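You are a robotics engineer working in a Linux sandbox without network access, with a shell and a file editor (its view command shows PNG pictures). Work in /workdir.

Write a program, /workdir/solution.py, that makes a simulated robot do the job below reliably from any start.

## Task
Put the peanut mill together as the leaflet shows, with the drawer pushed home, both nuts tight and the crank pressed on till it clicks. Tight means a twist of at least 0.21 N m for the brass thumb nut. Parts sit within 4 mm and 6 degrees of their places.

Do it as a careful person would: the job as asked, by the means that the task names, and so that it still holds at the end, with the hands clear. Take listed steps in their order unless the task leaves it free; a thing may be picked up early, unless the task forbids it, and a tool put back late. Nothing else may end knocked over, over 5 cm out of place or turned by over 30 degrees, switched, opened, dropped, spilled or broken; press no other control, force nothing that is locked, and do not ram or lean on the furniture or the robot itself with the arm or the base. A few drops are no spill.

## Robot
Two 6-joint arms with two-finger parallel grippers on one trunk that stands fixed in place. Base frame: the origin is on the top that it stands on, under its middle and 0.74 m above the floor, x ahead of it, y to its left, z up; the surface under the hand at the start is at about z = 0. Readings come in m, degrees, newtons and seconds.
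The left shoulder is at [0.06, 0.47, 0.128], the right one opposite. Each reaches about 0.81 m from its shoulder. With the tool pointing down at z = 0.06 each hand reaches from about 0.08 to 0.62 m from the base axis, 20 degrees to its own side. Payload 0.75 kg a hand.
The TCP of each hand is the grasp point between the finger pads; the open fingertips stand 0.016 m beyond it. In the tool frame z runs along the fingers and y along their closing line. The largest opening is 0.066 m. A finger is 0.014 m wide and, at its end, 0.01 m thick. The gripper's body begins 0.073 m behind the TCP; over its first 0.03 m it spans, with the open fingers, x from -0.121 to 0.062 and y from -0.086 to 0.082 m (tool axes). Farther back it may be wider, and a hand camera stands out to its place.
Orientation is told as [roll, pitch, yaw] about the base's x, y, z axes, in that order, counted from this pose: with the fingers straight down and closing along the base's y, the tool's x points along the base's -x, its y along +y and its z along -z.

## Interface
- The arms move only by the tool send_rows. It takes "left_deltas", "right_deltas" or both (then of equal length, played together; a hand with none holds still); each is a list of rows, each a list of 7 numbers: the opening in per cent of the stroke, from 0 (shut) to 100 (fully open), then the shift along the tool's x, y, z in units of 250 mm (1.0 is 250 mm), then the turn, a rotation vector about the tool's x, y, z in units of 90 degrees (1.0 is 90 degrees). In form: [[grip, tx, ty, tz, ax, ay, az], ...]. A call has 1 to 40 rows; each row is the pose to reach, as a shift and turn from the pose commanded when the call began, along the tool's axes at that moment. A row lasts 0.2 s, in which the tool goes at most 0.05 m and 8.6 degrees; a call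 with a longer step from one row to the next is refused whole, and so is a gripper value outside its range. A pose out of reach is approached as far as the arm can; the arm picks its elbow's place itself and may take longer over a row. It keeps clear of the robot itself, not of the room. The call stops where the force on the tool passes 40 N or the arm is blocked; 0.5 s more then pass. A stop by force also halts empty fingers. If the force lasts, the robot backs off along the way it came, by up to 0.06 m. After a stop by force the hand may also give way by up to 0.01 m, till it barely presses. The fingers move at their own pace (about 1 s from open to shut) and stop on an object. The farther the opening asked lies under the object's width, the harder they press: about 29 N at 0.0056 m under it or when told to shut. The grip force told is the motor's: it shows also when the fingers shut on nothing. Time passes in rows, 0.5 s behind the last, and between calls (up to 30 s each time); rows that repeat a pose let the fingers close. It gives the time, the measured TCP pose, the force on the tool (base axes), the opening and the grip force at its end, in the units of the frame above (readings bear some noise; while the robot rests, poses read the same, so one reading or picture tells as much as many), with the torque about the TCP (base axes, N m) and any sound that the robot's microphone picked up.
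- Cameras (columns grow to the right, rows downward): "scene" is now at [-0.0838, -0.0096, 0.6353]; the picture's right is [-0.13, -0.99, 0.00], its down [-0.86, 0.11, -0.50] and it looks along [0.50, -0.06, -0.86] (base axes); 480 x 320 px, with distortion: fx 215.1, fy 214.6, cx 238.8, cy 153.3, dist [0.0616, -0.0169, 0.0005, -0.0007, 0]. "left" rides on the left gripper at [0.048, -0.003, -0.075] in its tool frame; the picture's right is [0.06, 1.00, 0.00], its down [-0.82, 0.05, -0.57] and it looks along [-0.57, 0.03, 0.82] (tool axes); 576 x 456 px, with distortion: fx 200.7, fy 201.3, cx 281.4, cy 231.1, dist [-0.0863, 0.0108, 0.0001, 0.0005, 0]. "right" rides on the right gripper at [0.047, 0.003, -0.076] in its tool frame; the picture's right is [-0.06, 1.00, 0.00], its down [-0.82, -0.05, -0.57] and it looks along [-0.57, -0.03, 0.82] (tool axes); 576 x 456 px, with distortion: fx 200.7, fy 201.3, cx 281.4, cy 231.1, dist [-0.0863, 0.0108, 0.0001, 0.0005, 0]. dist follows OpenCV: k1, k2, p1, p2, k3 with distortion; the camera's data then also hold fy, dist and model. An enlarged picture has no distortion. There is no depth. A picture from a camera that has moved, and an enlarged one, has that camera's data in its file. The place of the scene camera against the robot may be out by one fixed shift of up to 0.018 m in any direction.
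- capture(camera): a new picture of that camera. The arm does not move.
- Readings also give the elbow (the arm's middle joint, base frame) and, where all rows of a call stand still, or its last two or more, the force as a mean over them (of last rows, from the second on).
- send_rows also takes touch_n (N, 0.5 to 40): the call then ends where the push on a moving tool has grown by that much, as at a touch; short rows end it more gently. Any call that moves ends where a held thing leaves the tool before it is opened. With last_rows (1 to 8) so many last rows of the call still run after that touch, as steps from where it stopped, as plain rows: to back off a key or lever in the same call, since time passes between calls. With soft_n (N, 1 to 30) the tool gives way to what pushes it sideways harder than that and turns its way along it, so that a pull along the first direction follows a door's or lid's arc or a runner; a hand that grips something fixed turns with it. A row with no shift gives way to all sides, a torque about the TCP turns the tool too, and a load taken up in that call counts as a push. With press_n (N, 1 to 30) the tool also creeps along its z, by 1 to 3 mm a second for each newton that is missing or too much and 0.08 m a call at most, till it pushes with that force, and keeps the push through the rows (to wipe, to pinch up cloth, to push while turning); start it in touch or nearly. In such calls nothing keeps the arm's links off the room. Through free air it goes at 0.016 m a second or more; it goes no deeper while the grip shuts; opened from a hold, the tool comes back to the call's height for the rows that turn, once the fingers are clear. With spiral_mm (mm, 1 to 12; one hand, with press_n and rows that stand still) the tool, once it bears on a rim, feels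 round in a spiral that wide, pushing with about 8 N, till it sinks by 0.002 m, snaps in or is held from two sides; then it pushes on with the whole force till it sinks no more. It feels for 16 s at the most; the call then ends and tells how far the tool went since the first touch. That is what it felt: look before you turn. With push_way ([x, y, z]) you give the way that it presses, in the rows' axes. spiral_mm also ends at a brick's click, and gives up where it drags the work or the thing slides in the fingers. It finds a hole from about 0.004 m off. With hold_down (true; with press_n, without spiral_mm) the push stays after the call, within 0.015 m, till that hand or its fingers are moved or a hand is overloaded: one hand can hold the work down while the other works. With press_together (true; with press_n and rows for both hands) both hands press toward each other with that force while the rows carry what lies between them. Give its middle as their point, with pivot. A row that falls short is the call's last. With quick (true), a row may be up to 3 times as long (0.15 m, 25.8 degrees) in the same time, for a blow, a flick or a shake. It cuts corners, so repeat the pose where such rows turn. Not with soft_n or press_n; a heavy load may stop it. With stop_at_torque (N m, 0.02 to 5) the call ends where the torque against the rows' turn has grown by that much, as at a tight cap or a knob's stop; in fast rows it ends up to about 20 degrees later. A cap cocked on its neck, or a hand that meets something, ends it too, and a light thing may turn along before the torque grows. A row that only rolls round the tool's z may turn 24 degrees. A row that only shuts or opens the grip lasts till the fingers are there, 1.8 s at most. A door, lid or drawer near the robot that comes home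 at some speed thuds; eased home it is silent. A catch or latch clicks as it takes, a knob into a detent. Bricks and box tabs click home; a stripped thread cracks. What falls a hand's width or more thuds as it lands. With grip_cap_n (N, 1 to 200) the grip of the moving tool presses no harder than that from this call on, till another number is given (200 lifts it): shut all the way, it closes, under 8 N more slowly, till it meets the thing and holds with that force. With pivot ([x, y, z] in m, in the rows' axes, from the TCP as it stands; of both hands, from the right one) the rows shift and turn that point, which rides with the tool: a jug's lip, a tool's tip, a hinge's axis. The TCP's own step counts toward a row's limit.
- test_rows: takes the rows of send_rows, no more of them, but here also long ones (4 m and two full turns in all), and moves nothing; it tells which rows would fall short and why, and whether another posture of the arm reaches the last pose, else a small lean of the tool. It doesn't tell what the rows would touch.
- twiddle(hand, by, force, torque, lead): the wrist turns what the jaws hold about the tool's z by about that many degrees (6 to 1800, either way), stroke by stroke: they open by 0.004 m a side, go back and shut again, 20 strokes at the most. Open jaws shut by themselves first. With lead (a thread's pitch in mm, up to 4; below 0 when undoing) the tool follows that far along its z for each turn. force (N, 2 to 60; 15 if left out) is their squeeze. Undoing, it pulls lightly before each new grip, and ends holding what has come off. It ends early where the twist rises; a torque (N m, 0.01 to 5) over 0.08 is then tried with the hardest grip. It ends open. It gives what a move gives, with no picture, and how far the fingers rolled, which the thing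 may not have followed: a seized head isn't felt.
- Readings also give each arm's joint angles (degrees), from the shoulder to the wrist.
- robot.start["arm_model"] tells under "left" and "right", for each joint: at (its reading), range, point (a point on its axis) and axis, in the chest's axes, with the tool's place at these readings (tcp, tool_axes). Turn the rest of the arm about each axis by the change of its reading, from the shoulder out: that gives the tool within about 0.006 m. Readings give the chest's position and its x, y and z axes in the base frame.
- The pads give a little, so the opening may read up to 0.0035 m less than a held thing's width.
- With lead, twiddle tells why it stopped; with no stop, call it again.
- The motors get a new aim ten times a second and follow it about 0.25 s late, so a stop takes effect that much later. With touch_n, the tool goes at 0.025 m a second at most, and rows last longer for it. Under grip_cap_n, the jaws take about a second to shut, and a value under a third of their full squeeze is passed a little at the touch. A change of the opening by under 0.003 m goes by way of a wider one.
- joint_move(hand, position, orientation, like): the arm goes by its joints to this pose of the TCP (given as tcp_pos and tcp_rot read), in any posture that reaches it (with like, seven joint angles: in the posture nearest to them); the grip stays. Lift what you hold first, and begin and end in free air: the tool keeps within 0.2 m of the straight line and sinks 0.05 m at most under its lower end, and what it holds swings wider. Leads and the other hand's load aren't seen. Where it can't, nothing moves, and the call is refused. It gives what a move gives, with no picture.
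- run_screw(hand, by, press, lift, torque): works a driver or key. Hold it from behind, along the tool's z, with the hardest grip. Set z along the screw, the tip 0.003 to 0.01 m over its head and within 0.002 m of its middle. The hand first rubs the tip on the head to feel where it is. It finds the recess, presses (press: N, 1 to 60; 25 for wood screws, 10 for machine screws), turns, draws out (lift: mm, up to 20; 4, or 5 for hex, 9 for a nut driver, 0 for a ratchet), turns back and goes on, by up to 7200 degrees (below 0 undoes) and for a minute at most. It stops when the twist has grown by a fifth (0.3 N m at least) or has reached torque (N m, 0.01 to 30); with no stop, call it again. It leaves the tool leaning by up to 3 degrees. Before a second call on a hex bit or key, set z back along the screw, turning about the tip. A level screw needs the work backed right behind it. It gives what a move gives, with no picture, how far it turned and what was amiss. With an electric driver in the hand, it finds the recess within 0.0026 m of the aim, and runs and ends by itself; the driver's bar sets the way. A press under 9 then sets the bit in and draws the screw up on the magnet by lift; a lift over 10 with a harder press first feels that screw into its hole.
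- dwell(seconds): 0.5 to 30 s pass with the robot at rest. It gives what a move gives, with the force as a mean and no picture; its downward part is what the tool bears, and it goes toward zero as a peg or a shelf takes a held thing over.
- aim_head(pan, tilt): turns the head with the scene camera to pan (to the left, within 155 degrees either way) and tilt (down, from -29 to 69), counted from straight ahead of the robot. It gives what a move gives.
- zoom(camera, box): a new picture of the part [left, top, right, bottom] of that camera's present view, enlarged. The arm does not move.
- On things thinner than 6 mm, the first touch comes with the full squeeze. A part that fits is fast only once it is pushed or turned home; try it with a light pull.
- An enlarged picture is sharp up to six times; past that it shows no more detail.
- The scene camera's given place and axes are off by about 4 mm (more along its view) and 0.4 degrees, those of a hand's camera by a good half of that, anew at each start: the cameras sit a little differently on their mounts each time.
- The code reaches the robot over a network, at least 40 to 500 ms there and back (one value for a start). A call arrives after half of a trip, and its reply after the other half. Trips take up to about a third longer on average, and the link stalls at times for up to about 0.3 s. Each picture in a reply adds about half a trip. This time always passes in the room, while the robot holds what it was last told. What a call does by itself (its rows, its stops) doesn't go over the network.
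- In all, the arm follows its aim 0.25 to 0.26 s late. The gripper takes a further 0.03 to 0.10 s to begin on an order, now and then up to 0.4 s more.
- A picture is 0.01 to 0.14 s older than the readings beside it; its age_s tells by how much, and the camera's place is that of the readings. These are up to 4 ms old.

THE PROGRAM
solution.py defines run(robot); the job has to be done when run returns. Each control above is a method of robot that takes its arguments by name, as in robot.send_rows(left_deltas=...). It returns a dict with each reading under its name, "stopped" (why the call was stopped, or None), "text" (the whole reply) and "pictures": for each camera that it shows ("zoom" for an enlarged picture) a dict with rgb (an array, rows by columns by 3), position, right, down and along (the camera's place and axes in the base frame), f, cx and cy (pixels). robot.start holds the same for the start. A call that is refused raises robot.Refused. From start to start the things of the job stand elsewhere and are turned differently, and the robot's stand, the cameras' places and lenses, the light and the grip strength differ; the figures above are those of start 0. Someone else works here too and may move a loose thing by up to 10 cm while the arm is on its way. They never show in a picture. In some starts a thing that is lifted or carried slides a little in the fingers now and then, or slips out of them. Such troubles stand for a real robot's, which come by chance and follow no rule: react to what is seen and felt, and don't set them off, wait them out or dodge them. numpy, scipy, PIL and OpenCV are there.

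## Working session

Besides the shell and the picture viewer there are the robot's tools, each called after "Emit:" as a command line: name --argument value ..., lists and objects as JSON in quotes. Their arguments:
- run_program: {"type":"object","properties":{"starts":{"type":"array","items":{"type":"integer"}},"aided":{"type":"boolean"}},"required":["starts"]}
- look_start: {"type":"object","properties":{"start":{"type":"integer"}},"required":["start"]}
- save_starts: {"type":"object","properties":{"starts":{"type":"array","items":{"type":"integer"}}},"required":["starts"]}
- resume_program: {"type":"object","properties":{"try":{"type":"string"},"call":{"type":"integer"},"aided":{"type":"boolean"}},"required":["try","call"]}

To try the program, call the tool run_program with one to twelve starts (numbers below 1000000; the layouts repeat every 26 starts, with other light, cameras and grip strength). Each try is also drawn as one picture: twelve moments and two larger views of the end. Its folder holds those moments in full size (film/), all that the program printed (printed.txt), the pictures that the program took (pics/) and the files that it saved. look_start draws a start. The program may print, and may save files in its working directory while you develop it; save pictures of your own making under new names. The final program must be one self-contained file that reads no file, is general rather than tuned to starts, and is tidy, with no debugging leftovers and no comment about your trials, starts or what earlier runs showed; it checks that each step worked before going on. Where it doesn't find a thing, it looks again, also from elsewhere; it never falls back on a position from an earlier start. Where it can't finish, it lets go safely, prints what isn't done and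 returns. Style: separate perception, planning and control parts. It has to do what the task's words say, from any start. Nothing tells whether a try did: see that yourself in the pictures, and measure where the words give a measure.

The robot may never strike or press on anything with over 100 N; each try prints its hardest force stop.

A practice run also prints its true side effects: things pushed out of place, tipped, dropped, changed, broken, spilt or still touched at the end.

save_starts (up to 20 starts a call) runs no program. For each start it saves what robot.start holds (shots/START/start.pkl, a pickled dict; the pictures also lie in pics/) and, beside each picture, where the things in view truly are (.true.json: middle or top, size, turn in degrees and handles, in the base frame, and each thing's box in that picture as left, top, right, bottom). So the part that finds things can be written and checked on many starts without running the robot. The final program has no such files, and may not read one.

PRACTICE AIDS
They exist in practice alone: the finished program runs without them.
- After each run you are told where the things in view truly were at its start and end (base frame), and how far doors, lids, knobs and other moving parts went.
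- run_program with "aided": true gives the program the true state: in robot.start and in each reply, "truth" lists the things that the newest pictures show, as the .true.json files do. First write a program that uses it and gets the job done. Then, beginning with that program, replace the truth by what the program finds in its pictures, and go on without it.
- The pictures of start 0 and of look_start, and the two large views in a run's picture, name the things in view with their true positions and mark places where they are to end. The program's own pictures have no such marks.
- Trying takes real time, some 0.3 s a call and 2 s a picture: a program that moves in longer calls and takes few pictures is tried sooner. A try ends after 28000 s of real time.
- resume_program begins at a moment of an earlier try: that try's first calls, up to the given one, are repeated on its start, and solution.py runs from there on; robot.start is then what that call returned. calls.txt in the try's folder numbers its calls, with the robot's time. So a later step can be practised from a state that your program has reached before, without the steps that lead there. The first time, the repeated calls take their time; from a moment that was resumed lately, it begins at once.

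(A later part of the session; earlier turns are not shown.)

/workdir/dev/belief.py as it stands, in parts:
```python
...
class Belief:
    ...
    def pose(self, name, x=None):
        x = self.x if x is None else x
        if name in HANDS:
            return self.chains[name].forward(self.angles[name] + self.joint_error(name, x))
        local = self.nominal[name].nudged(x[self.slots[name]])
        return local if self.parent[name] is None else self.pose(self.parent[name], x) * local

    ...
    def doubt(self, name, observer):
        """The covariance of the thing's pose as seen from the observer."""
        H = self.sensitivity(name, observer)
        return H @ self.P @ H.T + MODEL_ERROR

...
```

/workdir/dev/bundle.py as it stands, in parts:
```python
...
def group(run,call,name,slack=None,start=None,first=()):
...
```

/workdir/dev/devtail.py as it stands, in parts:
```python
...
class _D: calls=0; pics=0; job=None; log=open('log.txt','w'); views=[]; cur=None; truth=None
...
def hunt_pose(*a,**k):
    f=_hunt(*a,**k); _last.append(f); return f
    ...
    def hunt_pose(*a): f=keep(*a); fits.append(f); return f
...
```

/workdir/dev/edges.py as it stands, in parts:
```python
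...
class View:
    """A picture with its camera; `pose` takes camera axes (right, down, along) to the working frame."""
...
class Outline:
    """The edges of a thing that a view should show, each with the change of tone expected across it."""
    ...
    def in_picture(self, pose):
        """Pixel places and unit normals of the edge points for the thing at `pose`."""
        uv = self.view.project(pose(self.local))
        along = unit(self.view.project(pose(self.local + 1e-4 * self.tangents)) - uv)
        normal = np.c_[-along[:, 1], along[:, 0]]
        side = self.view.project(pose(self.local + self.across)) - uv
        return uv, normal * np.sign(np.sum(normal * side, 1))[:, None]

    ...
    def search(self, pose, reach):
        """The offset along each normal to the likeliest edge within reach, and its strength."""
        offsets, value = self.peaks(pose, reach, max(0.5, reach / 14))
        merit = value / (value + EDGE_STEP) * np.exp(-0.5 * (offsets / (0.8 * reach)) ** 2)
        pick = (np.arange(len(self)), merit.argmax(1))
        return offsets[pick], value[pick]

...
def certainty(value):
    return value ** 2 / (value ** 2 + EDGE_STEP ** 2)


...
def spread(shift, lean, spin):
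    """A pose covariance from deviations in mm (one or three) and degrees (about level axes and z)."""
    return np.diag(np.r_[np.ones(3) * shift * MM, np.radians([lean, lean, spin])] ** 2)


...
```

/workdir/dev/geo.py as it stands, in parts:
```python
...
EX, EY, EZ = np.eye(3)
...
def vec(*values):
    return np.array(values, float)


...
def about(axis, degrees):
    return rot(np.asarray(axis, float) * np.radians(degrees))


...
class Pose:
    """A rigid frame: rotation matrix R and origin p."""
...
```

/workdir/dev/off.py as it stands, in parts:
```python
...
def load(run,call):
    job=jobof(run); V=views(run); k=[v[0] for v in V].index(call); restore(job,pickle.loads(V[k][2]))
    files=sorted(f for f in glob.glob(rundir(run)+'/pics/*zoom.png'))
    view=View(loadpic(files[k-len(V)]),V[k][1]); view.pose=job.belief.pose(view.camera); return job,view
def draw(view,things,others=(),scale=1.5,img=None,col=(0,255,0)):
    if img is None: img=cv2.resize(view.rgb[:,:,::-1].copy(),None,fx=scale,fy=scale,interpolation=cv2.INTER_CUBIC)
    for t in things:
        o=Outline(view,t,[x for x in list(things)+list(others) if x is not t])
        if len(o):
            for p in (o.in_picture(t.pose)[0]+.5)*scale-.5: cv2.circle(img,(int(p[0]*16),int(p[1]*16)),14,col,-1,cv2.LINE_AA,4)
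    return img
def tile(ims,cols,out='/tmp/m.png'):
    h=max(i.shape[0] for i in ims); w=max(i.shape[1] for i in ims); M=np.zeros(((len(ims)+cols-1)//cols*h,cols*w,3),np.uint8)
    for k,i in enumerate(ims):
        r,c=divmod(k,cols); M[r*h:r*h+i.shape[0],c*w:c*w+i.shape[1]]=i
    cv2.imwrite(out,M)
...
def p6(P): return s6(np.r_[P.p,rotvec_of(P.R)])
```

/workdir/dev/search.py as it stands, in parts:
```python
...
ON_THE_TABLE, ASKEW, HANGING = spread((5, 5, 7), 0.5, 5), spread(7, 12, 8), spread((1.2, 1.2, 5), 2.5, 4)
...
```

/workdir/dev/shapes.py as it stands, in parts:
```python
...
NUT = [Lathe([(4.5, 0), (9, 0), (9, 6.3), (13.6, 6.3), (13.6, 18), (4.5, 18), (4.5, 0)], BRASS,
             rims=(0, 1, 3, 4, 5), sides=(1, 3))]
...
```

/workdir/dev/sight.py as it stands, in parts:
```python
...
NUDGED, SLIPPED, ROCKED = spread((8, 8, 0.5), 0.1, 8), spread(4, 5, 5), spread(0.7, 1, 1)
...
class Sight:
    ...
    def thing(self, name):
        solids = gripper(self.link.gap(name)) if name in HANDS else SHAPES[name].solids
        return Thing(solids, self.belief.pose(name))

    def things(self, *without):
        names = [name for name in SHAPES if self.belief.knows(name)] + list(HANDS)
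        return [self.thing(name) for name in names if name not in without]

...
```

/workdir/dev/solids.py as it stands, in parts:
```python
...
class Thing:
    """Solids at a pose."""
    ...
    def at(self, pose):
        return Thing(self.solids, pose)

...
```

View /tmp/m.png

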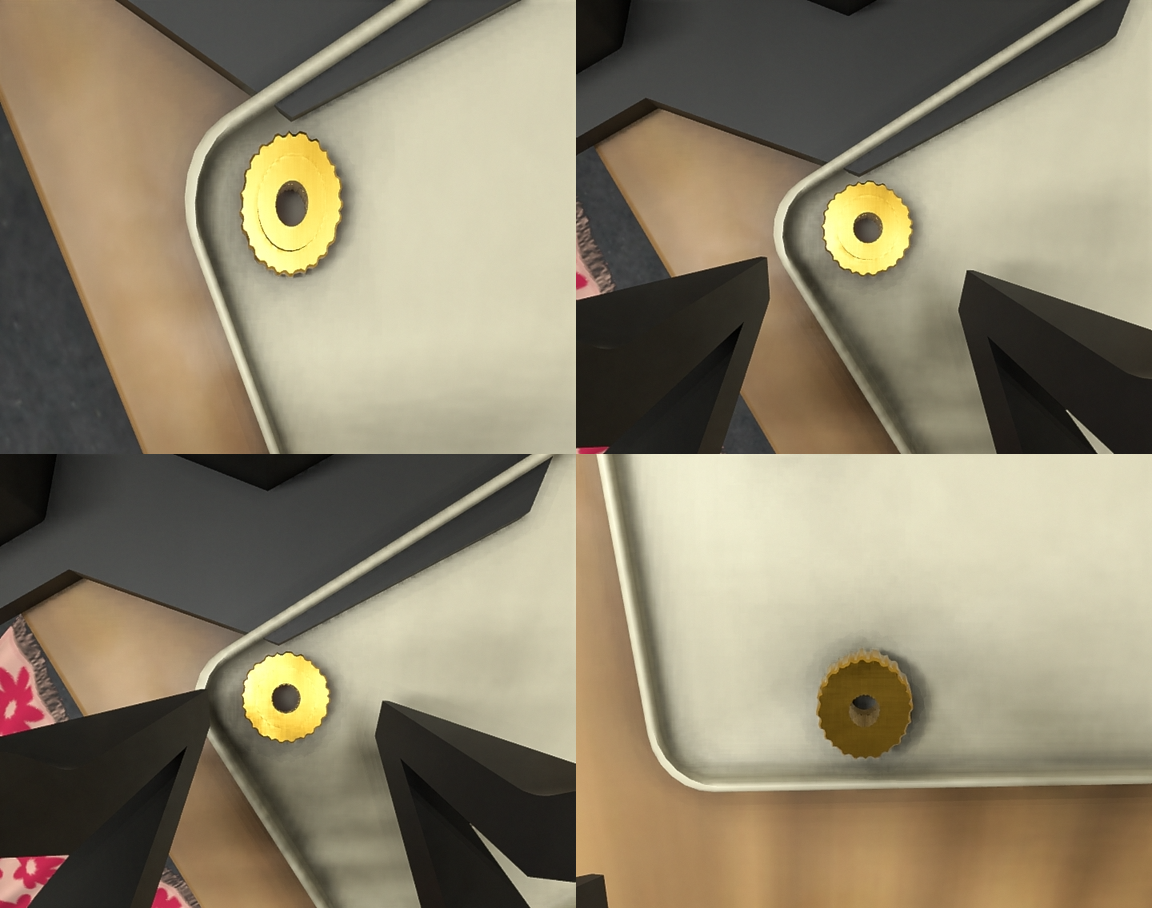

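```bash
cd /workdir; export OMP_NUM_THREADS=1 OPENBLAS_NUM_THREADS=1; cat dev/mat.py; cat > /tmp/a.py <<'E'
import sys; sys.path.insert(0,"/workdir/dev")
from off import *
ims=[]
for run,c in (('046_start2',332),('046_start2',342),('046_start2',344)):
    job,v=load(run,c)
    for R,z in ((about(EY,180),.022),(np.eye(3),.004)):
        t=Thing(NUT,Pose((.012,.354,z),R))
        f=hunt_pose(v,t,spread((5,5,5),3,3),job.sight.things('far nut'))
        print(c,f.support,f.count,p6(f.pose))
        ims.append(draw(v,[t.at(f.pose)],job.sight.things('far nut'),scale=2)[200:650,400:800] )
tile(ims,4)
E
python3 /tmp/a.py
```

```text
# ----------------------------------------------------------------------------
# Perception: materials
# ----------------------------------------------------------------------------
TONE_FLOOR = 18.0
UNKNOWN, FINGER, GROUND, IRON, WALNUT, BEECH, BRASS, RED, STEEL, CHROME = range(10)

# The ground is a tray or the table. Shiny and unknown materials have no colour of their own.
COLOURS = {GROUND: [(185, 180, 160), (160, 120, 75)], IRON: [(55, 55, 56)], WALNUT: [(140, 85, 48)],
           BEECH: [(150, 110, 70)], BRASS: [(170, 130, 35)], RED: [(175, 50, 42)], STEEL: [(150, 150, 146)]}


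def contrast_table():
    """For each pair of materials the direction in which the tone changes between them, or zeros."""
    table = np.zeros((10, 10, 3))
    tones = {material: np.log(np.array(colours) + TONE_FLOOR) for material, colours in COLOURS.items()}
    for a in tones:
        for b in tones:
            changes = tones[a] - tones[b]
            if IRON not in (a, b):
                changes -= changes.mean(1, keepdims=True)
            way = unit(unit(changes).sum(0))
            if np.all(changes @ way > 0.25):
                table[a, b] = way
    return table


CONTRAST = contrast_table()


def colour_masks(tones):
    """Where a picture of the table (logarithms of red, green, blue) has the colour of each material.

    The table's wood, which is the warmest of the large areas, tells the colour cast and the brightness.
    """
    warm, yellow, light = tones[..., 0] - tones[..., 1], tones[..., 1] - tones[..., 2], tones.mean(-1)
    low, high = np.percentile(warm + yellow, (60, 90))
    bare = (warm + yellow >= low) & (warm + yellow <= high)
    warm, yellow = warm + 0.23 - np.median(warm[bare]), yellow + 0.345 - np.median(yellow[bare])
    grey = (np.abs(warm - 0.03) < 0.12) & (np.abs(yellow - 0.07) < 0.14)
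    wood = (warm > 0.13) & (warm < 0.5) & (yellow > 0.18) & (yellow < 0.58)
    table, tray = np.median(light[bare]), np.percentile(light, 92)
    masks = np.ones((10, *light.shape), np.float32)
    masks[IRON] = grey & (light < table - 0.12)
    masks[STEEL] = grey & (light > table - 0.3) & ((light < tray - 0.1) | (yellow < 0.08))
    masks[CHROME] = 0.4 * ((warm < 0.45) & (yellow < 0.5) & (light > table - 0.4) & (light < tray - 0.08)) * (1 + 1.5 * grey)
    masks[WALNUT] = masks[BEECH] = wood
    masks[BRASS] = (yellow > 0.5) & (warm < 0.5)
    masks[RED] = (warm > 0.55) & (yellow < 0.3)
    return masks
332 0.5296695628944106 98 [ 12.4 353.1  22.7] [  0.  179.8   0.4]
332 0.4517310545787018 68 [ 12.4 353.1   3.5] [ 0.4 -0.2  0. ]
342 0.5116387588129016 111 [ 12.9 353.7  23.1] [  -0.  -179.9    0.4]
342 0.42967322434110905 69 [ 12.4 353.6   1.5] [ 0.  -0.1  0. ]
344 0.3983332089790919 108 [ 12.8 354.6  23.1] [  0.  179.8   0.3]
344 0.25164790777594326 66 [ 12.7 354.2   3.5] [-0.1  0.1  0. ]
```

View /tmp/m.png

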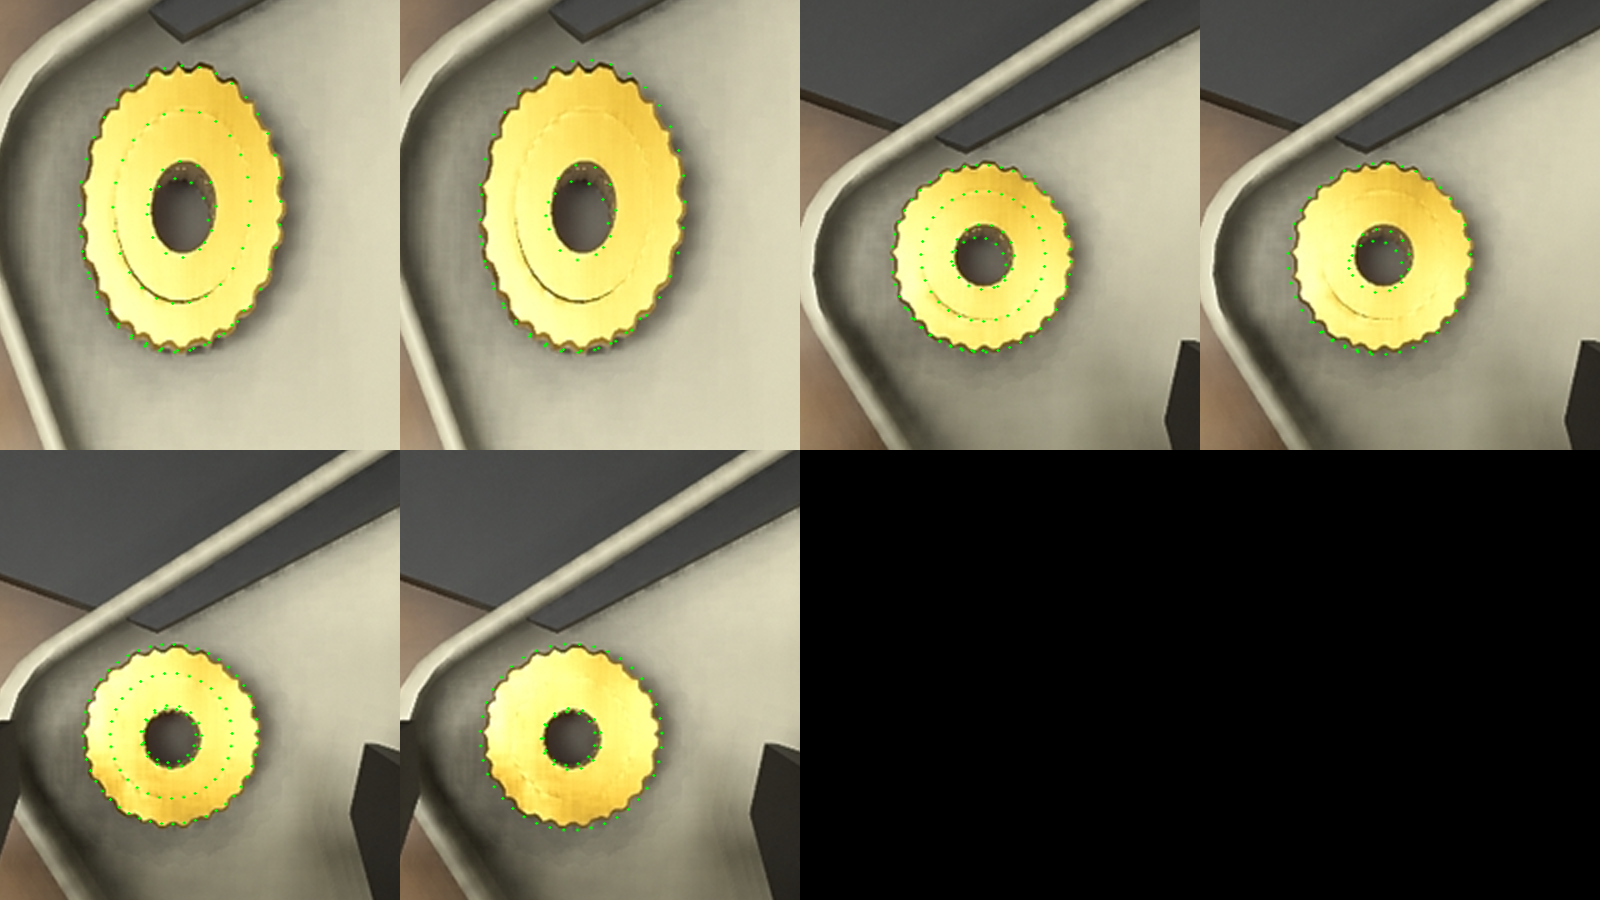

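```bash
cd /workdir; cat > /tmp/st.py <<'E'
import glob,re,sys,numpy as np,collections
D=collections.defaultdict(list)
for f in sorted(sum([glob.glob('runs/%s_*/log.txt'%r) for r in sys.argv[1:]],[])):
    ctx=''
    for l in open(f,errors='ignore'):
        m=re.search(r'--- (\w+)|checkpoint \d+ (\w+)',l)
        if m: ctx=m.group(1) or m.group(2)
        m=re.search(r'see (\w+) ([a-z ]+) (OK|FAIL) ([0-9./ ]+) moved',l)
        if m:
            s=max(float(x.split('/')[0]) for x in m.group(4).split())
            D[(m.group(2).split()[-1],'scene' if m.group(1)=='scene' else 'hand',ctx)].append((s,m.group(3),f.split('/')[1],l.split()[0]))
for k,v in sorted(D.items()):
    s=np.array([x[0] for x in v]); print(k,len(v),'fail',sum(x[1]=='FAIL' for x in v),np.percentile(s,[0,5,25,50]).round(2), min(v)[2:])
E
python3 /tmp/st.py 040 039 038 2>&1 | cut -c1-170
```

```text
('body', 'hand', 'calibrate') 24 fail 0 [0.73 0.77 0.8  0.86] ('040_start52', '[56')
('body', 'hand', 'check_seated') 96 fail 0 [0.68 0.73 0.83 0.88] ('040_start59', '[165')
('body', 'hand', 'lift') 380 fail 17 [0.   0.7  0.79 0.85] ('040_start38', '[270')
('body', 'scene', 'check_seated') 2 fail 0 [0.87 0.87 0.88 0.88] ('040_start36', '[282')
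('body', 'scene', 'lift') 205 fail 0 [0.45 0.62 0.85 0.89] ('040_start31', '[34')
('body', 'scene', 'survey') 26 fail 0 [0.79 0.81 0.82 0.89] ('040_start54', '[171')
('cover', 'hand', 'check_seated') 12 fail 0 [0.87 0.87 0.89 0.9 ] ('040_start52', '[251')
('cover', 'hand', 'inspect') 1 fail 0 [0.83 0.83 0.83 0.83] ('040_start57', '[246')
('cover', 'hand', 'lift') 130 fail 0 [0.59 0.8  0.84 0.87] ('040_start52', '[220')
('cover', 'scene', 'lift') 104 fail 0 [0.76 0.85 0.89 0.92] ('040_start56', '[243')
('cover', 'scene', 'survey') 23 fail 5 [0.   0.   0.95 0.97] ('040_start31', '[198')
('crank', 'hand', 'check_seated') 12 fail 1 [0.   0.35 0.67 0.71] ('040_start36', '[281')
('crank', 'hand', 'inspect') 1 fail 0 [0.74 0.74 0.74 0.74] ('040_start54', '[275')
('crank', 'hand', 'lift') 59 fail 0 [0.63 0.65 0.68 0.75] ('040_start55', '[269')
('crank', 'scene', 'check_seated') 2 fail 0 [0.7  0.7  0.72 0.73] ('040_start36', '[282')
('crank', 'scene', 'lift') 33 fail 0 [0.74 0.77 0.81 0.84] ('040_start53', '[282')
('crank', 'scene', 'survey') 26 fail 6 [0.   0.   0.83 0.88] ('040_start31', '[198')
('drawer', 'hand', 'check_seated') 12 fail 0 [0.7  0.73 0.78 0.79] ('040_start38', '[51')
('drawer', 'hand', 'lift') 75 fail 0 [0.64 0.69 0.74 0.79] ('040_start38', '[30')
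('drawer', 'hand', 'push_drawer_home') 12 fail 0 [0.75 0.78 0.81 0.82] ('040_start60', '[40')
('drawer', 'scene', 'lift') 51 fail 0 [0.71 0.74 0.84 0.88] ('040_start36', '[19')
('drawer', 'scene', 'survey') 12 fail 0 [0.74 0.76 0.79 0.8 ] ('040_start57', '[2')
('hopper', 'hand', 'check_seated') 12 fail 0 [0.64 0.67 0.79 0.84] ('040_start54', '[122')
('hopper', 'hand', 'lift') 218 fail 1 [0.28 0.68 0.79 0.85] ('040_start55', '[103')
('hopper', 'scene', 'lift') 121 fail 0 [0.69 0.78 0.84 0.87] ('040_start36', '[231')
('hopper', 'scene', 'survey') 13 fail 0 [0.79 0.81 0.84 0.86] ('040_start57', '[2')
('left', 'hand', 'calibrate') 12 fail 0 [0.98 0.98 0.98 0.99] ('040_start31', '[7')
('nut', 'hand', 'check_seated') 24 fail 0 [0.64 0.64 0.66 0.68] ('040_start56', '[230')
('nut', 'hand', 'lift') 148 fail 4 [0.   0.55 0.64 0.69] ('040_start54', '[164')
('nut', 'hand', 'put_down') 12 fail 0 [0.7  0.71 0.72 0.73] ('040_start58', '[201')
('nut', 'scene', 'survey') 32 fail 0 [0.79 0.83 0.88 0.9 ] ('040_start36', '[2')
('right', 'hand', 'calibrate') 12 fail 0 [0.97 0.98 1.   1.  ] ('040_start53', '[54')
('ring', 'hand', 'check_seated') 12 fail 0 [0.71 0.71 0.72 0.75] ('040_start55', '[75')
('ring', 'hand', 'lift') 127 fail 0 [0.56 0.59 0.66 0.75] ('040_start54', '[87')
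('ring', 'scene', 'survey') 12 fail 0 [0.94 0.95 0.98 0.98] ('040_start53', '[2')
('spindle', 'hand', 'check_seated') 12 fail 0 [0.78 0.8  0.84 0.88] ('040_start55', '[100')
('spindle', 'hand', 'lift') 190 fail 87 [0.  0.  0.  0.8] ('040_start31', '[257')
('spindle', 'scene', 'lift') 104 fail 67 [0.   0.   0.   0.72] ('040_start31', '[261')
('spindle', 'scene', 'survey') 12 fail 0 [0.82 0.83 0.85 0.88] ('040_start58', '[2')
```

```bash
cd /workdir; ls -d runs/03* runs/04* | sed 's/_start.*//' | uniq -c | tr '\n' ' '; echo; grep -a 'see \(left\|right\) .* nut' runs/03[0-9]*/log.txt runs/04*/log.txt | sed 's/  */ /g' | awk '{m=0; for(i=1;i<=NF;i++) if ($i ~ /^[01]\.[0-9][0-9]\//) {split($i,a,"/"); if (a[1]>m) m=a[1]}; if (m<0.58) print}' | cut -c1-150 | head -70; cat dev/search.py
```

```text
      5 runs/033       3 runs/034       1 runs/035       1 runs/036      12 runs/037       1 runs/038       1 runs/039      12 runs/040       1 runs/042       8 runs/043       1 runs/044       2 runs/045       2 runs/046 
runs/033_start0/log.txt:[145 394s] see left far nut OK 0.52/83 0.50/83 moved [-1.6 -1.2 1. ] [-0.1 0. -0.1] in mill [-57. 166.1 4.6] [-0. 0. 0.2] f445
runs/033_start0/log.txt:[147 399s] see left far nut OK 0.48/82 0.53/82 moved [-0.1 0.2 -0. ] [ 0. 0. -0.] in mill [-57.1 166.2 4.6] [-0. 0. 0.2] f391 
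runs/033_start12/log.txt:[42 130s] see left far nut OK 0.56/84 0.56/84 moved [-0.8 -2.1 0.7] [-0.2 0. -0.1] in mill [-193.8 175. 4.2] [-0. 0.1 9.3] f4
runs/033_start12/log.txt:[44 133s] see left far nut OK 0.48/82 0.52/82 moved [-0. -0. -0.1] [ 0. -0. -0.] in mill [-193.8 175. 4.1] [-0. 0.1 9.3] f382
runs/033_start12/log.txt:[142 369s] see left near nut OK 0.48/83 0.57/83 moved [ 0.1 -1. -1.3] [0.1 0.1 0. ] in mill [-171.2 194.2 2.8] [-0.1 0.1 9.3]
runs/033_start6/log.txt:[30 105s] see left near nut OK 0.52/82 0.48/82 moved [-0. 0. -0.2] [ 0. 0. -0.] in mill [-130.1 194.9 3.8] [-0. 0. 9.2] f384 0
runs/033_start6/log.txt:[43 131s] see left far nut OK 0.53/84 0.55/84 moved [-0.6 0.9 -0.7] [ 0.1 0.1 -0. ] in mill [-144.8 257.6 3.6] [-0. 0. 9.2] f4
runs/033_start6/log.txt:[45 134s] see left far nut OK 0.42/83 0.52/83 moved [-0.3 -0.2 -0.4] [ 0. -0. -0.] in mill [-145. 257.4 3.3] [-0. 0. 9.2] f382
runs/033_start6/log.txt:[120 310s] see left near nut OK 0.51/82 0.43/83 moved [ 1.4 2. -1.7] [0.2 0. 0.1] in mill [-94.7 141.6 2.9] [0. 0. 9.3] f441 1
runs/033_start6/log.txt:[122 313s] see left near nut OK 0.53/83 0.54/83 moved [ 0.1 0.1 -0.2] [0. 0. 0.] in mill [-94.7 141.6 2.8] [0. 0. 9.3] f381 1.
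runs/034_start7/log.txt:[83 336s] see left near nut OK 0.55/85 0.55/85 moved [-0. -0.1 -0.1] [ 0. -0. -0.] in mill [-150.3 272.7 4.4] [ 0.1 -0.1 10. ]
runs/037_start32/log.txt:[139 416s] see left near nut OK 0.54/86 0.50/86 moved [-0.6 0.8 -1.1] [ 0.1 0.1 -0. ] in mill [-130.2 195.1 3.6] [0. 0. 9.3] 
runs/037_start32/log.txt:[141 420s] see left near nut OK 0.57/86 0.53/86 moved [-0. 0.1 -0.3] [ 0. 0. -0.] in mill [-130.2 195.1 3.5] [0. 0. 9.3] f380
runs/037_start32/log.txt:[175 587s] see left far nut OK 0.44/88 0.51/86 moved [-0.5 -0.1 0.2] [ 0. 0. -0.] in mill [-145.3 257.1 4.5] [0. 0. 9.3] f440
runs/037_start32/log.txt:[177 591s] see left far nut OK 0.53/85 0.56/85 moved [-0.3 0.4 -0.4] [ 0.1 0. -0. ] in mill [-145.3 257.2 4.3] [0. 0. 9.3] f3
runs/037_start32/log.txt:[194 661s] see left far nut OK 0.50/86 0.55/88 moved [-0.2 -0.5 -0.5] [-0. -0. -0.] in mill [-144.5 255. 0.7] [-2. -2.6 9.3] 
runs/037_start32/log.txt:[196 665s] see left far nut OK 0.49/85 0.50/85 moved [ 0.1 -0.1 -0.2] [ 0.1 -0. 0. ] in mill [-144.4 255. 0.5] [-1.9 -2.6 9.3
runs/037_start35/log.txt:[164 552s] see left far nut OK 0.54/85 0.57/84 moved [ 0.3 0.4 -0.5] [ 0. -0. 0.] in mill [-194.4 245.2 3.5] [-0. -0. 12.5] f
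runs/037_start35/log.txt:[166 556s] see left far nut OK 0.49/85 0.56/85 moved [ 0.2 -0. -0.1] [-0. -0. 0.] in mill [-194.4 245.3 3.4] [-0. -0. 12.5] f
runs/040_start31/log.txt:[191 622s] see right far nut FAIL 0.00/88 0.01/88 moved [ 0. 0. -0.] [-0. 0. -0.] in mill [-138.2 -71.2 -1.5] [-0.4 -0.1 -9.3
runs/040_start36/log.txt:[165 619s] see left far nut OK 0.52/85 0.50/85 moved [ 0.4 -0.3 -0.2] [-0.1 -0. 0. ] in mill [-257.6 195.4 4.3] [ 0. 0.1 15.5
runs/040_start36/log.txt:[167 624s] see left far nut OK 0.55/84 0.55/85 moved [ 0. -0.1 -0.1] [-0. 0. 0.] in mill [-257.6 195.4 4.2] [ 0. 0.1 15.5] f3
runs/040_start52/log.txt:[186 579s] see right far nut OK 0.45/86 0.57/86 moved [ 0.6 -0.1 -0.1] [ 0.1 -0. -0. ] in mill [-134. -68.9 -0.7] [ 0.1 0. 44
runs/040_start53/log.txt:[198 636s] see right far nut OK 0.55/87 0.54/87 moved [-1. -1.4 -0.2] [ 0. -0.1 0. ] in mill [-153.6 -29.4 -0.5] [-0.1 -0.1 1
runs/040_start54/log.txt:[164 571s] see left far nut FAIL 0.00/76 0.00/76 moved [-0. 0. -0.] [-0. -0. 0.] in mill [-267.7 260.1 3.9] [0. 0. 9.] f454 3
runs/040_start54/log.txt:[197 677s] see right far nut OK 0.56/85 0.55/85 moved [ 0. -0.2 -0.2] [-0. -0. -0.] in mill [-150.3 -30.2 0.8] [ 0.1 0.1 113.
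runs/040_start56/log.txt:[132 386s] see left near nut FAIL 0.00/87 0.07/54 moved [ 0. 0. -0.] [-0. 0. 0.] in mill [-112.6 197.2 4.4] [0.1 0.1 2.3] f44
runs/040_start58/log.txt:[143 455s] see left near nut FAIL 0.00/88 0.00/76 moved [-0. 0. 0.] [ 0. -0. -0.] in mill [-130.4 195.2 4. ] [ 0. -0. 9.3] f4
runs/040_start58/log.txt:[213 746s] see right far nut OK 0.55/86 0.53/86 moved [-0. -0. -0.1] [-0. -0. 0.] in mill [-138. -50.9 1.7] [ -0.5 -0.2 129.4
runs/043_start6/log.txt:[97 227s] see left far nut OK 0.51/87 0.55/87 moved [-1. 0.5 -0.5] [ 0.1 0.1 -0. ] in mill [-144.9 257. 3.7] [-0. -0. 9.3] f43
runs/046_start2/log.txt:[310 1128s] see left far nut OK 0.44/75 0.57/75 moved [ 2. -1.6 -0.1] [-0. -0. 0.] in mill [-265.6 259.1 3.8] [-0. 0. 9.] f443
runs/046_start2/log.txt:[342 1287s] see left far nut OK 0.28/63 0.50/70 moved [ 3.9 3.7 -0.3] [ 0. -0. 0.] in mill [-287. 274.1 3.8] [-0. 0. 9.] f443 
runs/046_start2/log.txt:[344 1292s] see left far nut FAIL 0.28/66 0.27/66 moved [ 0. 0. -0.] [ 0. -0. -0.] in mill [-287. 274.1 3.8] [-0. 0. 9.] f388 
runs/046_start2/log.txt:[355 1325s] see left far nut OK 0.22/63 0.46/68 moved [ 3.7 3.8 -0.3] [ 0. -0. 0.] in mill [-287.3 274.2 3.8] [-0. 0. 9.] f441
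runs/046_start2/log.txt:[357 1329s] see left far nut FAIL 0.27/66 0.25/66 moved [ 0. 0. -0.] [0. 0. 0.] in mill [-287.3 274.2 3.8] [-0. 0. 9.] f385 1.
runs/046_start2/log.txt:[378 1445s] see left far nut FAIL 0.38/64 0.43/70 moved [ 0. 0. -0.] [ 0. -0. 0.] in mill [-290.2 270.2 4. ] [-0. 0. 9.] f444 
runs/046_start2/log.txt:[389 1480s] see left far nut OK 0.22/63 0.45/68 moved [ 3.5 3.5 -0.2] [ 0. -0. 0.] in mill [-287.4 273.9 3.9] [-0. 0. 9.] f441
runs/046_start2/log.txt:[391 1484s] see left far nut FAIL 0.24/66 0.27/66 moved [ 0. 0. -0.] [-0. -0. -0.] in mill [-287.4 273.9 3.9] [-0. 0. 9.] f392
runs/046_start2/log.txt:[402 1518s] see left far nut FAIL 0.34/63 0.38/68 moved [-0. -0. -0.] [-0. -0. -0.] in mill [-290.2 270.1 4. ] [-0. 0. 9.] f44
runs/046_start2/log.txt:[423 1622s] see left far nut FAIL 0.25/64 0.35/69 moved [ 0. 0. -0.] [-0. 0. 0.] in mill [-290.2 270.1 4. ] [-0. 0. 9.] f443 1
# ----------------------------------------------------------------------------
# Perception: searching the table for a part
# ----------------------------------------------------------------------------
GRID, TILE = 3 * MM, 30
ON_THE_TABLE, ASKEW, HANGING = spread((5, 5, 7), 0.5, 5), spread(7, 12, 8), spread((1.2, 1.2, 5), 2.5, 4)


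def best_first(rated_things):
    return sorted(rated_things, key=lambda pair: -pair[0])


def level_steps(ticks):
    grid = np.stack(np.meshgrid(ticks, ticks, indexing="ij"), -1).reshape(-1, 2)
    return np.pad(grid, ((0, 0), (0, 4)))


def visible_surface(view, thing, others=(), side=12):
    """Points of the thing that the view shows, and their materials."""
    uv = view.project(thing.cloud(15 * MM))
    ticks = [np.linspace(a, b, side + 2)[1:-1] for a, b in zip(uv.min(0), uv.max(0))]
    rays = view.rays(np.stack(np.meshgrid(*ticks), -1).reshape(-1, 2))
    depth, _, material = cast(view.pose.p, rays, [thing])
    seen = depth < cast(view.pose.p, rays, others)[0]
    return view.pose.p + rays[seen] * depth[seen, None], material[seen]


def likeness(view, thing, steps, blur):
    """How well the picture has the colours and the edges of the thing, for each of its level shifts."""
    points, materials = visible_surface(view, thing)
    scores = np.zeros(len(steps))
    if len(points) >= 8:
        colour = view.has_colour(view.project(points + steps[:, None, :3]), materials).mean(1)
        likely = colour > 0.25
        outline = Outline(view, thing) if likely.any() else ()
        if len(outline) >= 6:
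            scores[likely] = colour[likely] * edge_scores(outline, thing.pose, steps[likely], blur, limit=70)
    return scores


def likely_places(view, thing, area, count):
    """The best scores and places of the thing as it is shifted from the origin all over the area (two corners)."""
    low, high = area
    tiles = np.ceil((high - low) / (GRID * TILE)).astype(int)
    steps = level_steps((np.arange(TILE) - (TILE - 1) / 2) * GRID)
    scores = np.zeros(tiles * TILE, np.float32)
    for i, j in np.ndindex(*tiles):
        middle = np.r_[low + (vec(i, j) + 0.5) * GRID * TILE, 0]
        tile = likeness(view, thing.at(thing.pose.shifted(middle)), steps, 1.5)
        scores[i * TILE:(i + 1) * TILE, j * TILE:(j + 1) * TILE] = tile.reshape(TILE, TILE)
    peaks = np.argwhere((scores == cv2.dilate(scores, np.ones((7, 7)))) & (scores > 0.03))
    return best_first((scores[tuple(peak)], thing.at(thing.pose.shifted(np.r_[low + (peak + 0.5) * GRID, 0])))
                      for peak in peaks if np.all(low + peak * GRID < high))[:count]


def best_turn(view, shape, spot, least_yaw):
    """The part's likeliest pose within half a turn, with its round mark at the spot."""
    steps, best = level_steps(np.arange(-2, 3) * 2.5 * MM), (-1.0, None)
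    for yaw in least_yaw + np.arange(0, 180, 7.5):
        pose = upright(spot, yaw) * Pose(-shape.mark_at)
        scores = likeness(view, Thing(shape.solids, pose), steps, 2.0)
        if scores.max() > best[0]:
            best = scores.max(), pose.nudged(steps[scores.argmax()])
    return best[1]


def colour_match(view, thing, others):
    points, materials = visible_surface(view, thing, others, side=26)
    return float(view.has_colour(view.project(points), materials).mean()) if len(points) else 0.0


def is_covered(thing, others):
    """Whether one of the others rises above the thing's foot or above its middle."""
    around = unit(level_steps(vec(-8, 0, 8) * MM)[:, :3] - EZ)
    return any(np.any(cast(point + EZ, around, others)[0] < 1) for point in (thing.pose(12 * MM * EZ), thing.middle))


def openness(view, thing, others):
    """One for a thing that is mostly in plain view; less, the more of its outline the others hide."""
    return min(1.0, len(Outline(view, thing, others)) / (0.7 * len(Outline(view, thing)) + 1))


def rated(view, thing, fit, others):
    return fit.support * colour_match(view, thing.at(fit.pose), others), thing.at(fit.pose)


def standing_candidates(view, shape, area, others):
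    """Rough merits and places of a part that stands upright within the area, the best first."""
    poses = []
    for _, mark in likely_places(view, Thing(shape.mark, Pose(shape.stands_at * EZ)), area, 4 if shape.period else 8):
        poses += [best_turn(view, shape, mark.pose.p, yaw - 90) for yaw in range(0, shape.period, 180)] or [mark.pose]
    return best_first(rated(view, thing, fit_pose(view, thing, ON_THE_TABLE, others, (5, 3, 2)), others)
                      for thing in (Thing(shape.solids, pose) for pose in poses))


def search_standing(view, shape, area, others):
    """Merits and places of a part that stands upright within the area, the best first."""
    return best_first(rated(view, thing, hunt_pose(view, thing, ON_THE_TABLE, others), others)
                      for merit, thing in standing_candidates(view, shape, area, others)[:3] if merit > 0.2)


def resting(solids, R):
    """The solids in that attitude, with their middle over the origin and their lowest point at its height."""
    thing = Thing(solids, Pose(R=R))
    return thing.at(Pose(-np.r_[thing.middle[:2], thing.cloud(5 * MM)[:, 2].min()], R))


def fallen_candidates(view, shape, area, others):
    """Rough merits and places of a part that stands, leans or lies within the area."""
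    lying = []
    for attitude in shape.falls_to:
        pose = resting(shape.solids, attitude).pose.shifted(shape.stands_at * EZ)
        lying += likely_places(view, Thing(shape.solids, pose), area, 4)
    candidates = standing_candidates(view, shape, area, others) + [
        (rated(view, thing, fit_pose(view, thing, ASKEW, others, (5, 3, 2)), others)[0], thing)
        for _, thing in best_first(lying)[:50]]
    return [(merit * openness(view, thing, others), thing) for merit, thing in candidates]


def hunt_in_fingers(view, thing, pinch, others):
    """The best fit of a held thing that may have slid far, and swung about the closing line (y of `pinch`)."""
    ticks, rough = np.arange(-3, 4) * 2 * MM, []
    steps = np.pad([a * pinch.R[:, 0] + b * pinch.R[:, 2] for a in ticks for b in ticks], ((0, 0), (0, 3)))
    for swing in range(-42, 43, 7):
        for drop in vec(-10, 0, 10, 20, 30) * MM:
            pose = pinch * Pose(R=about(EY, swing)) * pinch.inv() * thing.pose * Pose(-drop * EZ)
            outline = Outline(view, thing.at(pose), others)
            if len(outline) >= 40:
                scores = edge_scores(outline, pose, steps, 2.0)
                rough.append((scores.max(), thing.at(pose.nudged(steps[scores.argmax()]))))
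    return max((hunt_pose(view, guess, spread(3, 4, 4), others) for _, guess in best_first(rough)[:6]),
               key=lambda fit: fit.merit, default=None)
```

```bash
cd /workdir; export OMP_NUM_THREADS=1 OPENBLAS_NUM_THREADS=1; cat dev/solids.py; cat > /tmp/a.py <<'E'
import sys; sys.path.insert(0,"/workdir/dev")
from off import *
ims=[]
for run,c,n in (('037_start32',139,'near nut'),('037_start32',196,'far nut'),('040_start36',165,'far nut'),('040_start53',198,'far nut'),('040_start58',213,'far nut'),('043_start6',97,'far nut'),('046_start2',310,'far nut'),('040_start52',186,'far nut')):
    job,v=load(run,c)
    t=job.sight.thing(n); oth=job.sight.things(n)
    f=hunt_pose(v,t,job.belief.doubt(n,v.camera)+NUDGED,oth)
    o=Outline(v,t.at(f.pose),oth); off,val=o.search(f.pose,2); uv=o.in_picture(f.pose)[0]
    S=4; img=cv2.resize(v.rgb[:,:,::-1].copy(),None,fx=S,fy=S,interpolation=cv2.INTER_CUBIC)
    for p,a,b,w in zip((uv+.5)*S-.5,off,certainty(val),o.weight):
        cv2.circle(img,(int(p[0]),int(p[1])),3 if w==1 else 2,(0,255,0) if abs(a)<1.3 and b>.5 else (255,0,0) if abs(a)>=1.3 and b>.5 else (0,0,255),-1)
    x,y=(uv.mean(0)*S).astype(int); ims.append(cv2.resize(img[y-240:y+240,x-240:x+240],(400,400))); print(run,c,f.support)
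tile(ims,4)
E
python3 /tmp/a.py
```

```text
# ----------------------------------------------------------------------------
# Perception: solids that can be ray-cast and outlined
# ----------------------------------------------------------------------------
class Block:
    """A convex solid given by its corners (mm)."""

    def __init__(self, corners, material, lines=()):
        self.corners = np.array(corners, float) * MM
        self.material = material
        self.lines = [(self.corners[a], self.corners[b]) for a, b in lines]
        self.planes = np.unique(np.round(ConvexHull(self.corners).equations, 7), axis=0)

    def hit(self, origin, rays):
        """Distance along each ray to the surface (inf for a miss), and the face that is met."""
        slope = rays @ self.planes[:, :3].T
        height = self.planes[:, :3] @ origin + self.planes[:, 3]
        t = -height / np.where(np.abs(slope) < 1e-12, 1e-12, slope)
        entries = np.where(slope < 0, t, -np.inf)
        enter, leave = entries.max(1), np.where(slope >= 0, t, np.inf).min(1)
        return np.where((enter < leave) & (enter > 0), enter, np.inf), entries.argmax(1)

    def outline(self, eye, count):
        """Points on the edges, with their tangents."""
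        for a, b in self.lines:
            n = count(np.linalg.norm(b - a))
            yield a + np.outer((np.arange(n) + 0.5) / n, b - a), np.tile(unit(b - a), (n, 1))

    def cloud(self, spacing):
        """Points on the faces of the solid's bounding box."""
        low, high = self.corners.min(0), self.corners.max(0)
        ticks = [np.linspace(a, b, int((b - a) / spacing) + 2) for a, b in zip(low, high)]
        grid = np.stack(np.meshgrid(*ticks), -1).reshape(-1, 3)
        return grid[np.any((grid == low) | (grid == high), 1)]

    def distance(self, points):
        """A lower bound of each point's distance from the solid, negative inside it."""
        return (points @ self.planes[:, :3].T + self.planes[:, 3]).max(1)


def box(x, y, z, material, tracked=True):
    corners = [(a, b, c) for a in x for b in y for c in z]
    lines = [(i, i | bit) for i in range(8) for bit in (1, 2, 4) if not i & bit]
    return Block(corners, material, lines if tracked else ())


class Lathe:
    """A solid of revolution given by a profile of (radius, height) pairs (mm)."""

    def __init__(self, profile, material, at=(0, 0, 0), axes=None, rims=None, sides=None):
        self.profile = np.array(profile, float) * MM
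        self.material = material
        self.frame = Pose(vec(*at) * MM, axes)
        self.rims = range(len(profile)) if rims is None else rims
        self.sides = range(len(profile) - 1) if sides is None else sides

    def hit(self, origin, rays):
        o, d = self.frame.inv()(origin), rays @ self.frame.R
        best, face = np.full(len(d), np.inf), np.zeros(len(d), int)
        dz = np.where(np.abs(d[:, 2]) < 1e-9, 1e-9, d[:, 2])
        flat, inward, offset = d[:, 0] ** 2 + d[:, 1] ** 2, d[:, :2] @ o[:2], o[:2] @ o[:2]
        for k, ((r0, z0), (r1, z1)) in enumerate(zip(self.profile[:-1], self.profile[1:])):
            if abs(z1 - z0) < 1e-7:
                t = (z0 - o[2]) / dz
                r2 = offset + 2 * t * inward + t * t * flat
                roots = [(t, (r2 >= min(r0, r1) ** 2) & (r2 <= max(r0, r1) ** 2))]
            else:
                slope = (r1 - r0) / (z1 - z0)
                r_eye = r0 + slope * (o[2] - z0)
                a = flat - (slope * dz) ** 2 + 1e-14
                b = inward - r_eye * slope * dz
                disc = b * b - a * (offset - r_eye ** 2)
                roots = []
                for sign in (-1, 1):
                    t = (-b + sign * np.sqrt(np.abs(disc))) / a
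                    z = o[2] + t * dz
                    roots.append((t, (disc >= 0) & (z >= min(z0, z1)) & (z <= max(z0, z1))))
            for t, valid in roots:
                nearer = valid & (t > 0) & (t < best)
                best[nearer], face[nearer] = t[nearer], k
        return best, face

    def outline(self, eye, count):
        for r, z in self.profile[list(self.rims)]:
            if r > 1e-4:
                n = count(2 * np.pi * r)
                angle = (np.arange(n) + 0.5) * 2 * np.pi / n
                c, s = np.cos(angle), np.sin(angle)
                yield self.frame(np.c_[r * c, r * s, np.full(n, z)]), np.c_[-s, c, 0 * s] @ self.frame.R.T
        e = self.frame.inv()(eye)
        for k in self.sides:
            (r0, z0), (r1, z1) = self.profile[k:k + 2]
            if abs(z1 - z0) < 1.5 * MM:
                continue
            cosine = (r0 + (r1 - r0) / (z1 - z0) * (e[2] - z0)) / (np.hypot(*e[:2]) + 1e-9)
            if abs(cosine) < 0.98:
                for sign in (-1, 1):
                    angle = np.arctan2(e[1], e[0]) + sign * np.arccos(cosine)
                    out = vec(np.cos(angle), np.sin(angle), 0)
                    a, b = self.frame(out * r0 + EZ * z0), self.frame(out * r1 + EZ * z1)
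                    n = count(np.linalg.norm(b - a))
                    yield a + np.outer((np.arange(n) + 0.5) / n, b - a), np.tile(unit(b - a), (n, 1))

    def cloud(self, spacing):
        circles = []
        for a, b in zip(self.profile[:-1], self.profile[1:]):
            for r, z in np.linspace(a, b, int(np.linalg.norm(b - a) / spacing) + 2):
                angle = np.linspace(0, 2 * np.pi, int(2 * np.pi * r / spacing) + 4, endpoint=False)
                circles.append(np.c_[r * np.cos(angle), r * np.sin(angle), np.full(len(angle), z)])
        return self.frame(np.concatenate(circles))


class Thing:
    """Solids at a pose."""

    def __init__(self, solids, pose):
        self.solids, self.pose = solids, pose

    def at(self, pose):
        return Thing(self.solids, pose)

    def cloud(self, spacing):
        return self.pose(np.concatenate([solid.cloud(spacing) for solid in self.solids]))

    @cached_property
    def middle(self):
        points = self.cloud(20 * MM)
        return (points.min(0) + points.max(0)) / 2


def cast(eye, rays, things):
    """For each ray the distance to the first surface, that surface's number and its material."""
    depth, surface = np.full(len(rays), np.inf), np.full(len(rays), -1)
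    material = np.full(len(rays), GROUND)
    number = 0
    for thing in things:
        origin, local = thing.pose.inv()(eye), rays @ thing.pose.R
        for solid in thing.solids:
            t, face = solid.hit(origin, local)
            nearer = t < depth
            depth[nearer], surface[nearer] = t[nearer], number + face[nearer]
            material[nearer] = solid.material
            number += 100
    return depth, surface, material
037_start32 139 0.5033154419668151
037_start32 196 0.48592782983349514
040_start36 165 0.49861893744435337
040_start53 198 0.543962648368317
040_start58 213 0.5252481291349399
043_start6 97 0.5519184743964073
046_start2 310 0.5684900504322546
040_start52 186 0.5710941170410001
```

View /tmp/m.png

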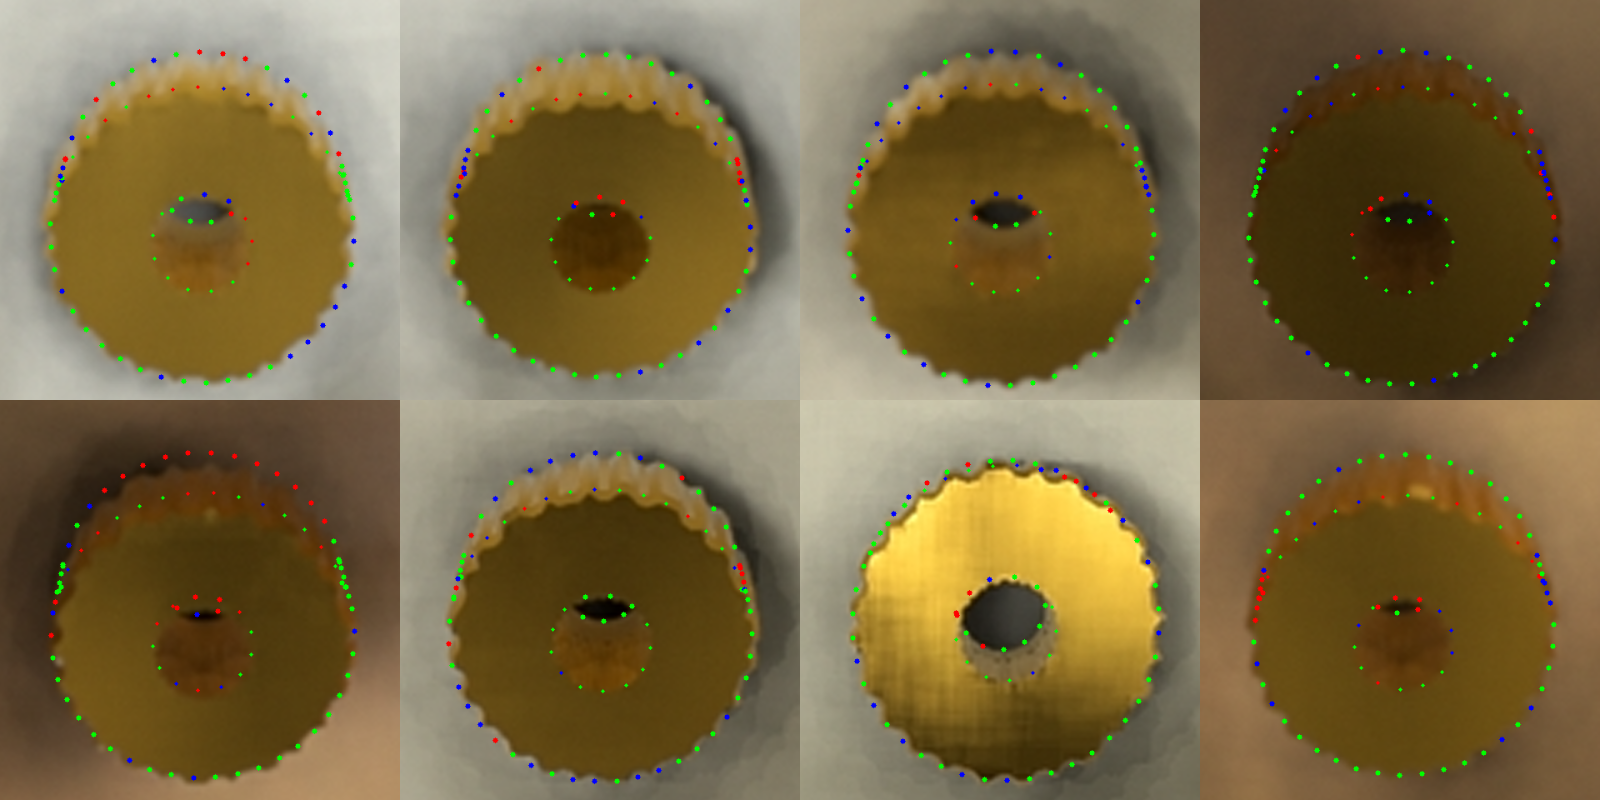

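```bash
cd /workdir; export OMP_NUM_THREADS=1 OPENBLAS_NUM_THREADS=1; cp -r dev dev_bak8; cat > /tmp/a.py <<'E'
import sys; sys.path.insert(0,"/workdir/dev")
from off import *
import off
def coarse(v,k):
    w=View.__new__(View); vars(w).update({a:b for a,b in vars(v).items() if a!='masks'}); w._blurred={}
    w.rgb=cv2.resize(v.rgb,None,fx=1/k,fy=1/k,interpolation=cv2.INTER_AREA); w.size=vec(w.rgb.shape[1],w.rgb.shape[0]); s=w.size/v.size; w.f=v.f*s; w.centre=v.centre*s; return w
for run,c,n in (('037_start32',139,'near nut'),('037_start32',196,'far nut'),('040_start36',165,'far nut'),('040_start53',198,'far nut'),('040_start58',213,'far nut'),('043_start6',97,'far nut'),('046_start2',310,'far nut'),('040_start52',186,'far nut'),
   ('046_start2',332,'flip'),('046_start2',342,'flip'),('046_start2',344,'flip'),('046_start2',332,'up'),('046_start2',342,'up'),('046_start2',344,'up')):
    job,v=load(run,c)
    if n in('flip','up'):
        t=Thing(NUT,Pose((.012,.354,.022),about(EY,180))) if n=='flip' else Thing(NUT,Pose((.012,.354,.004))); oth=job.sight.things('far nut'); P=ASKEW if c==332 else NUDGED
    else: t=job.sight.thing(n); oth=job.sight.things(n); P=job.belief.doubt(n,v.camera)+NUDGED
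    F=[hunt_pose(coarse(v,k),t,P,oth) for k in (1,1.5,2)]
    print(run,c,n,['%.2f/%d'%(f.support,f.count) for f in F],[((f.pose.p-F[0].pose.p)*1000).round(1) for f in F[1:]])
E
python3 /tmp/a.py
```

```text
037_start32 139 near nut ['0.50/86', '0.65/73', '0.78/73'] [array([-0.7, -0.3,  0.8]), array([-0.3, -0.4,  0.5])]
037_start32 196 far nut ['0.49/85', '0.73/73', '0.86/73'] [array([-0.2,  0.4,  0.3]), array([0. , 0.3, 0.3])]
040_start36 165 far nut ['0.50/85', '0.80/72', '0.86/73'] [array([0.2, 0. , 0.1]), array([ 0.3, -0.3, -0. ])]
040_start53 198 far nut ['0.54/87', '0.73/73', '0.85/73'] [array([ 0. , -0. , -0.3]), array([ 0.1, -0.2, -0.5])]
040_start58 213 far nut ['0.53/86', '0.75/72', '0.87/73'] [array([ 0.2,  0.5, -0.3]), array([ 0.4,  1. , -0.3])]
043_start6 97 far nut ['0.55/87', '0.73/73', '0.78/73'] [array([0.3, 0.4, 0.7]), array([0.3, 0.6, 0.7])]
046_start2 310 far nut ['0.57/75', '0.87/64', '0.90/66'] [array([ 0.1, -0.2, -0.5]), array([ 0.1, -0.3, -0.4])]
040_start52 186 far nut ['0.57/86', '0.72/72', '0.85/72'] [array([-0.4,  0. ,  0.1]), array([-0.2, -0.1,  0. ])]
046_start2 332 flip ['0.52/99', '0.57/91', '0.58/94'] [array([-0.1,  0. , -0.2]), array([-0. , -0.3, -1.4])]
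046_start2 342 flip ['0.43/110', '0.50/85', '0.58/89'] [array([-0.2,  0.1, -0. ]), array([-0. ,  0.3, -0. ])]
046_start2 344 flip ['0.42/106', '0.44/78', '0.57/78'] [array([ 0.2,  0.1, -0. ]), array([ 0.1,  0. , -0. ])]
046_start2 332 up ['0.42/68', '0.49/72', '0.54/76'] [array([-0.3,  0.6, -0.8]), array([-0.4,  0.5, -1.3])]
046_start2 342 up ['0.47/70', '0.28/61', '0.42/64'] [array([-0.8, -1. , -0. ]), array([-0.3,  1.2, -0. ])]
046_start2 344 up ['0.28/66', '0.30/56', '0.44/56'] [array([ 0.2,  1.5, -0. ]), array([ 0.1,  1.4, -0. ])]
```

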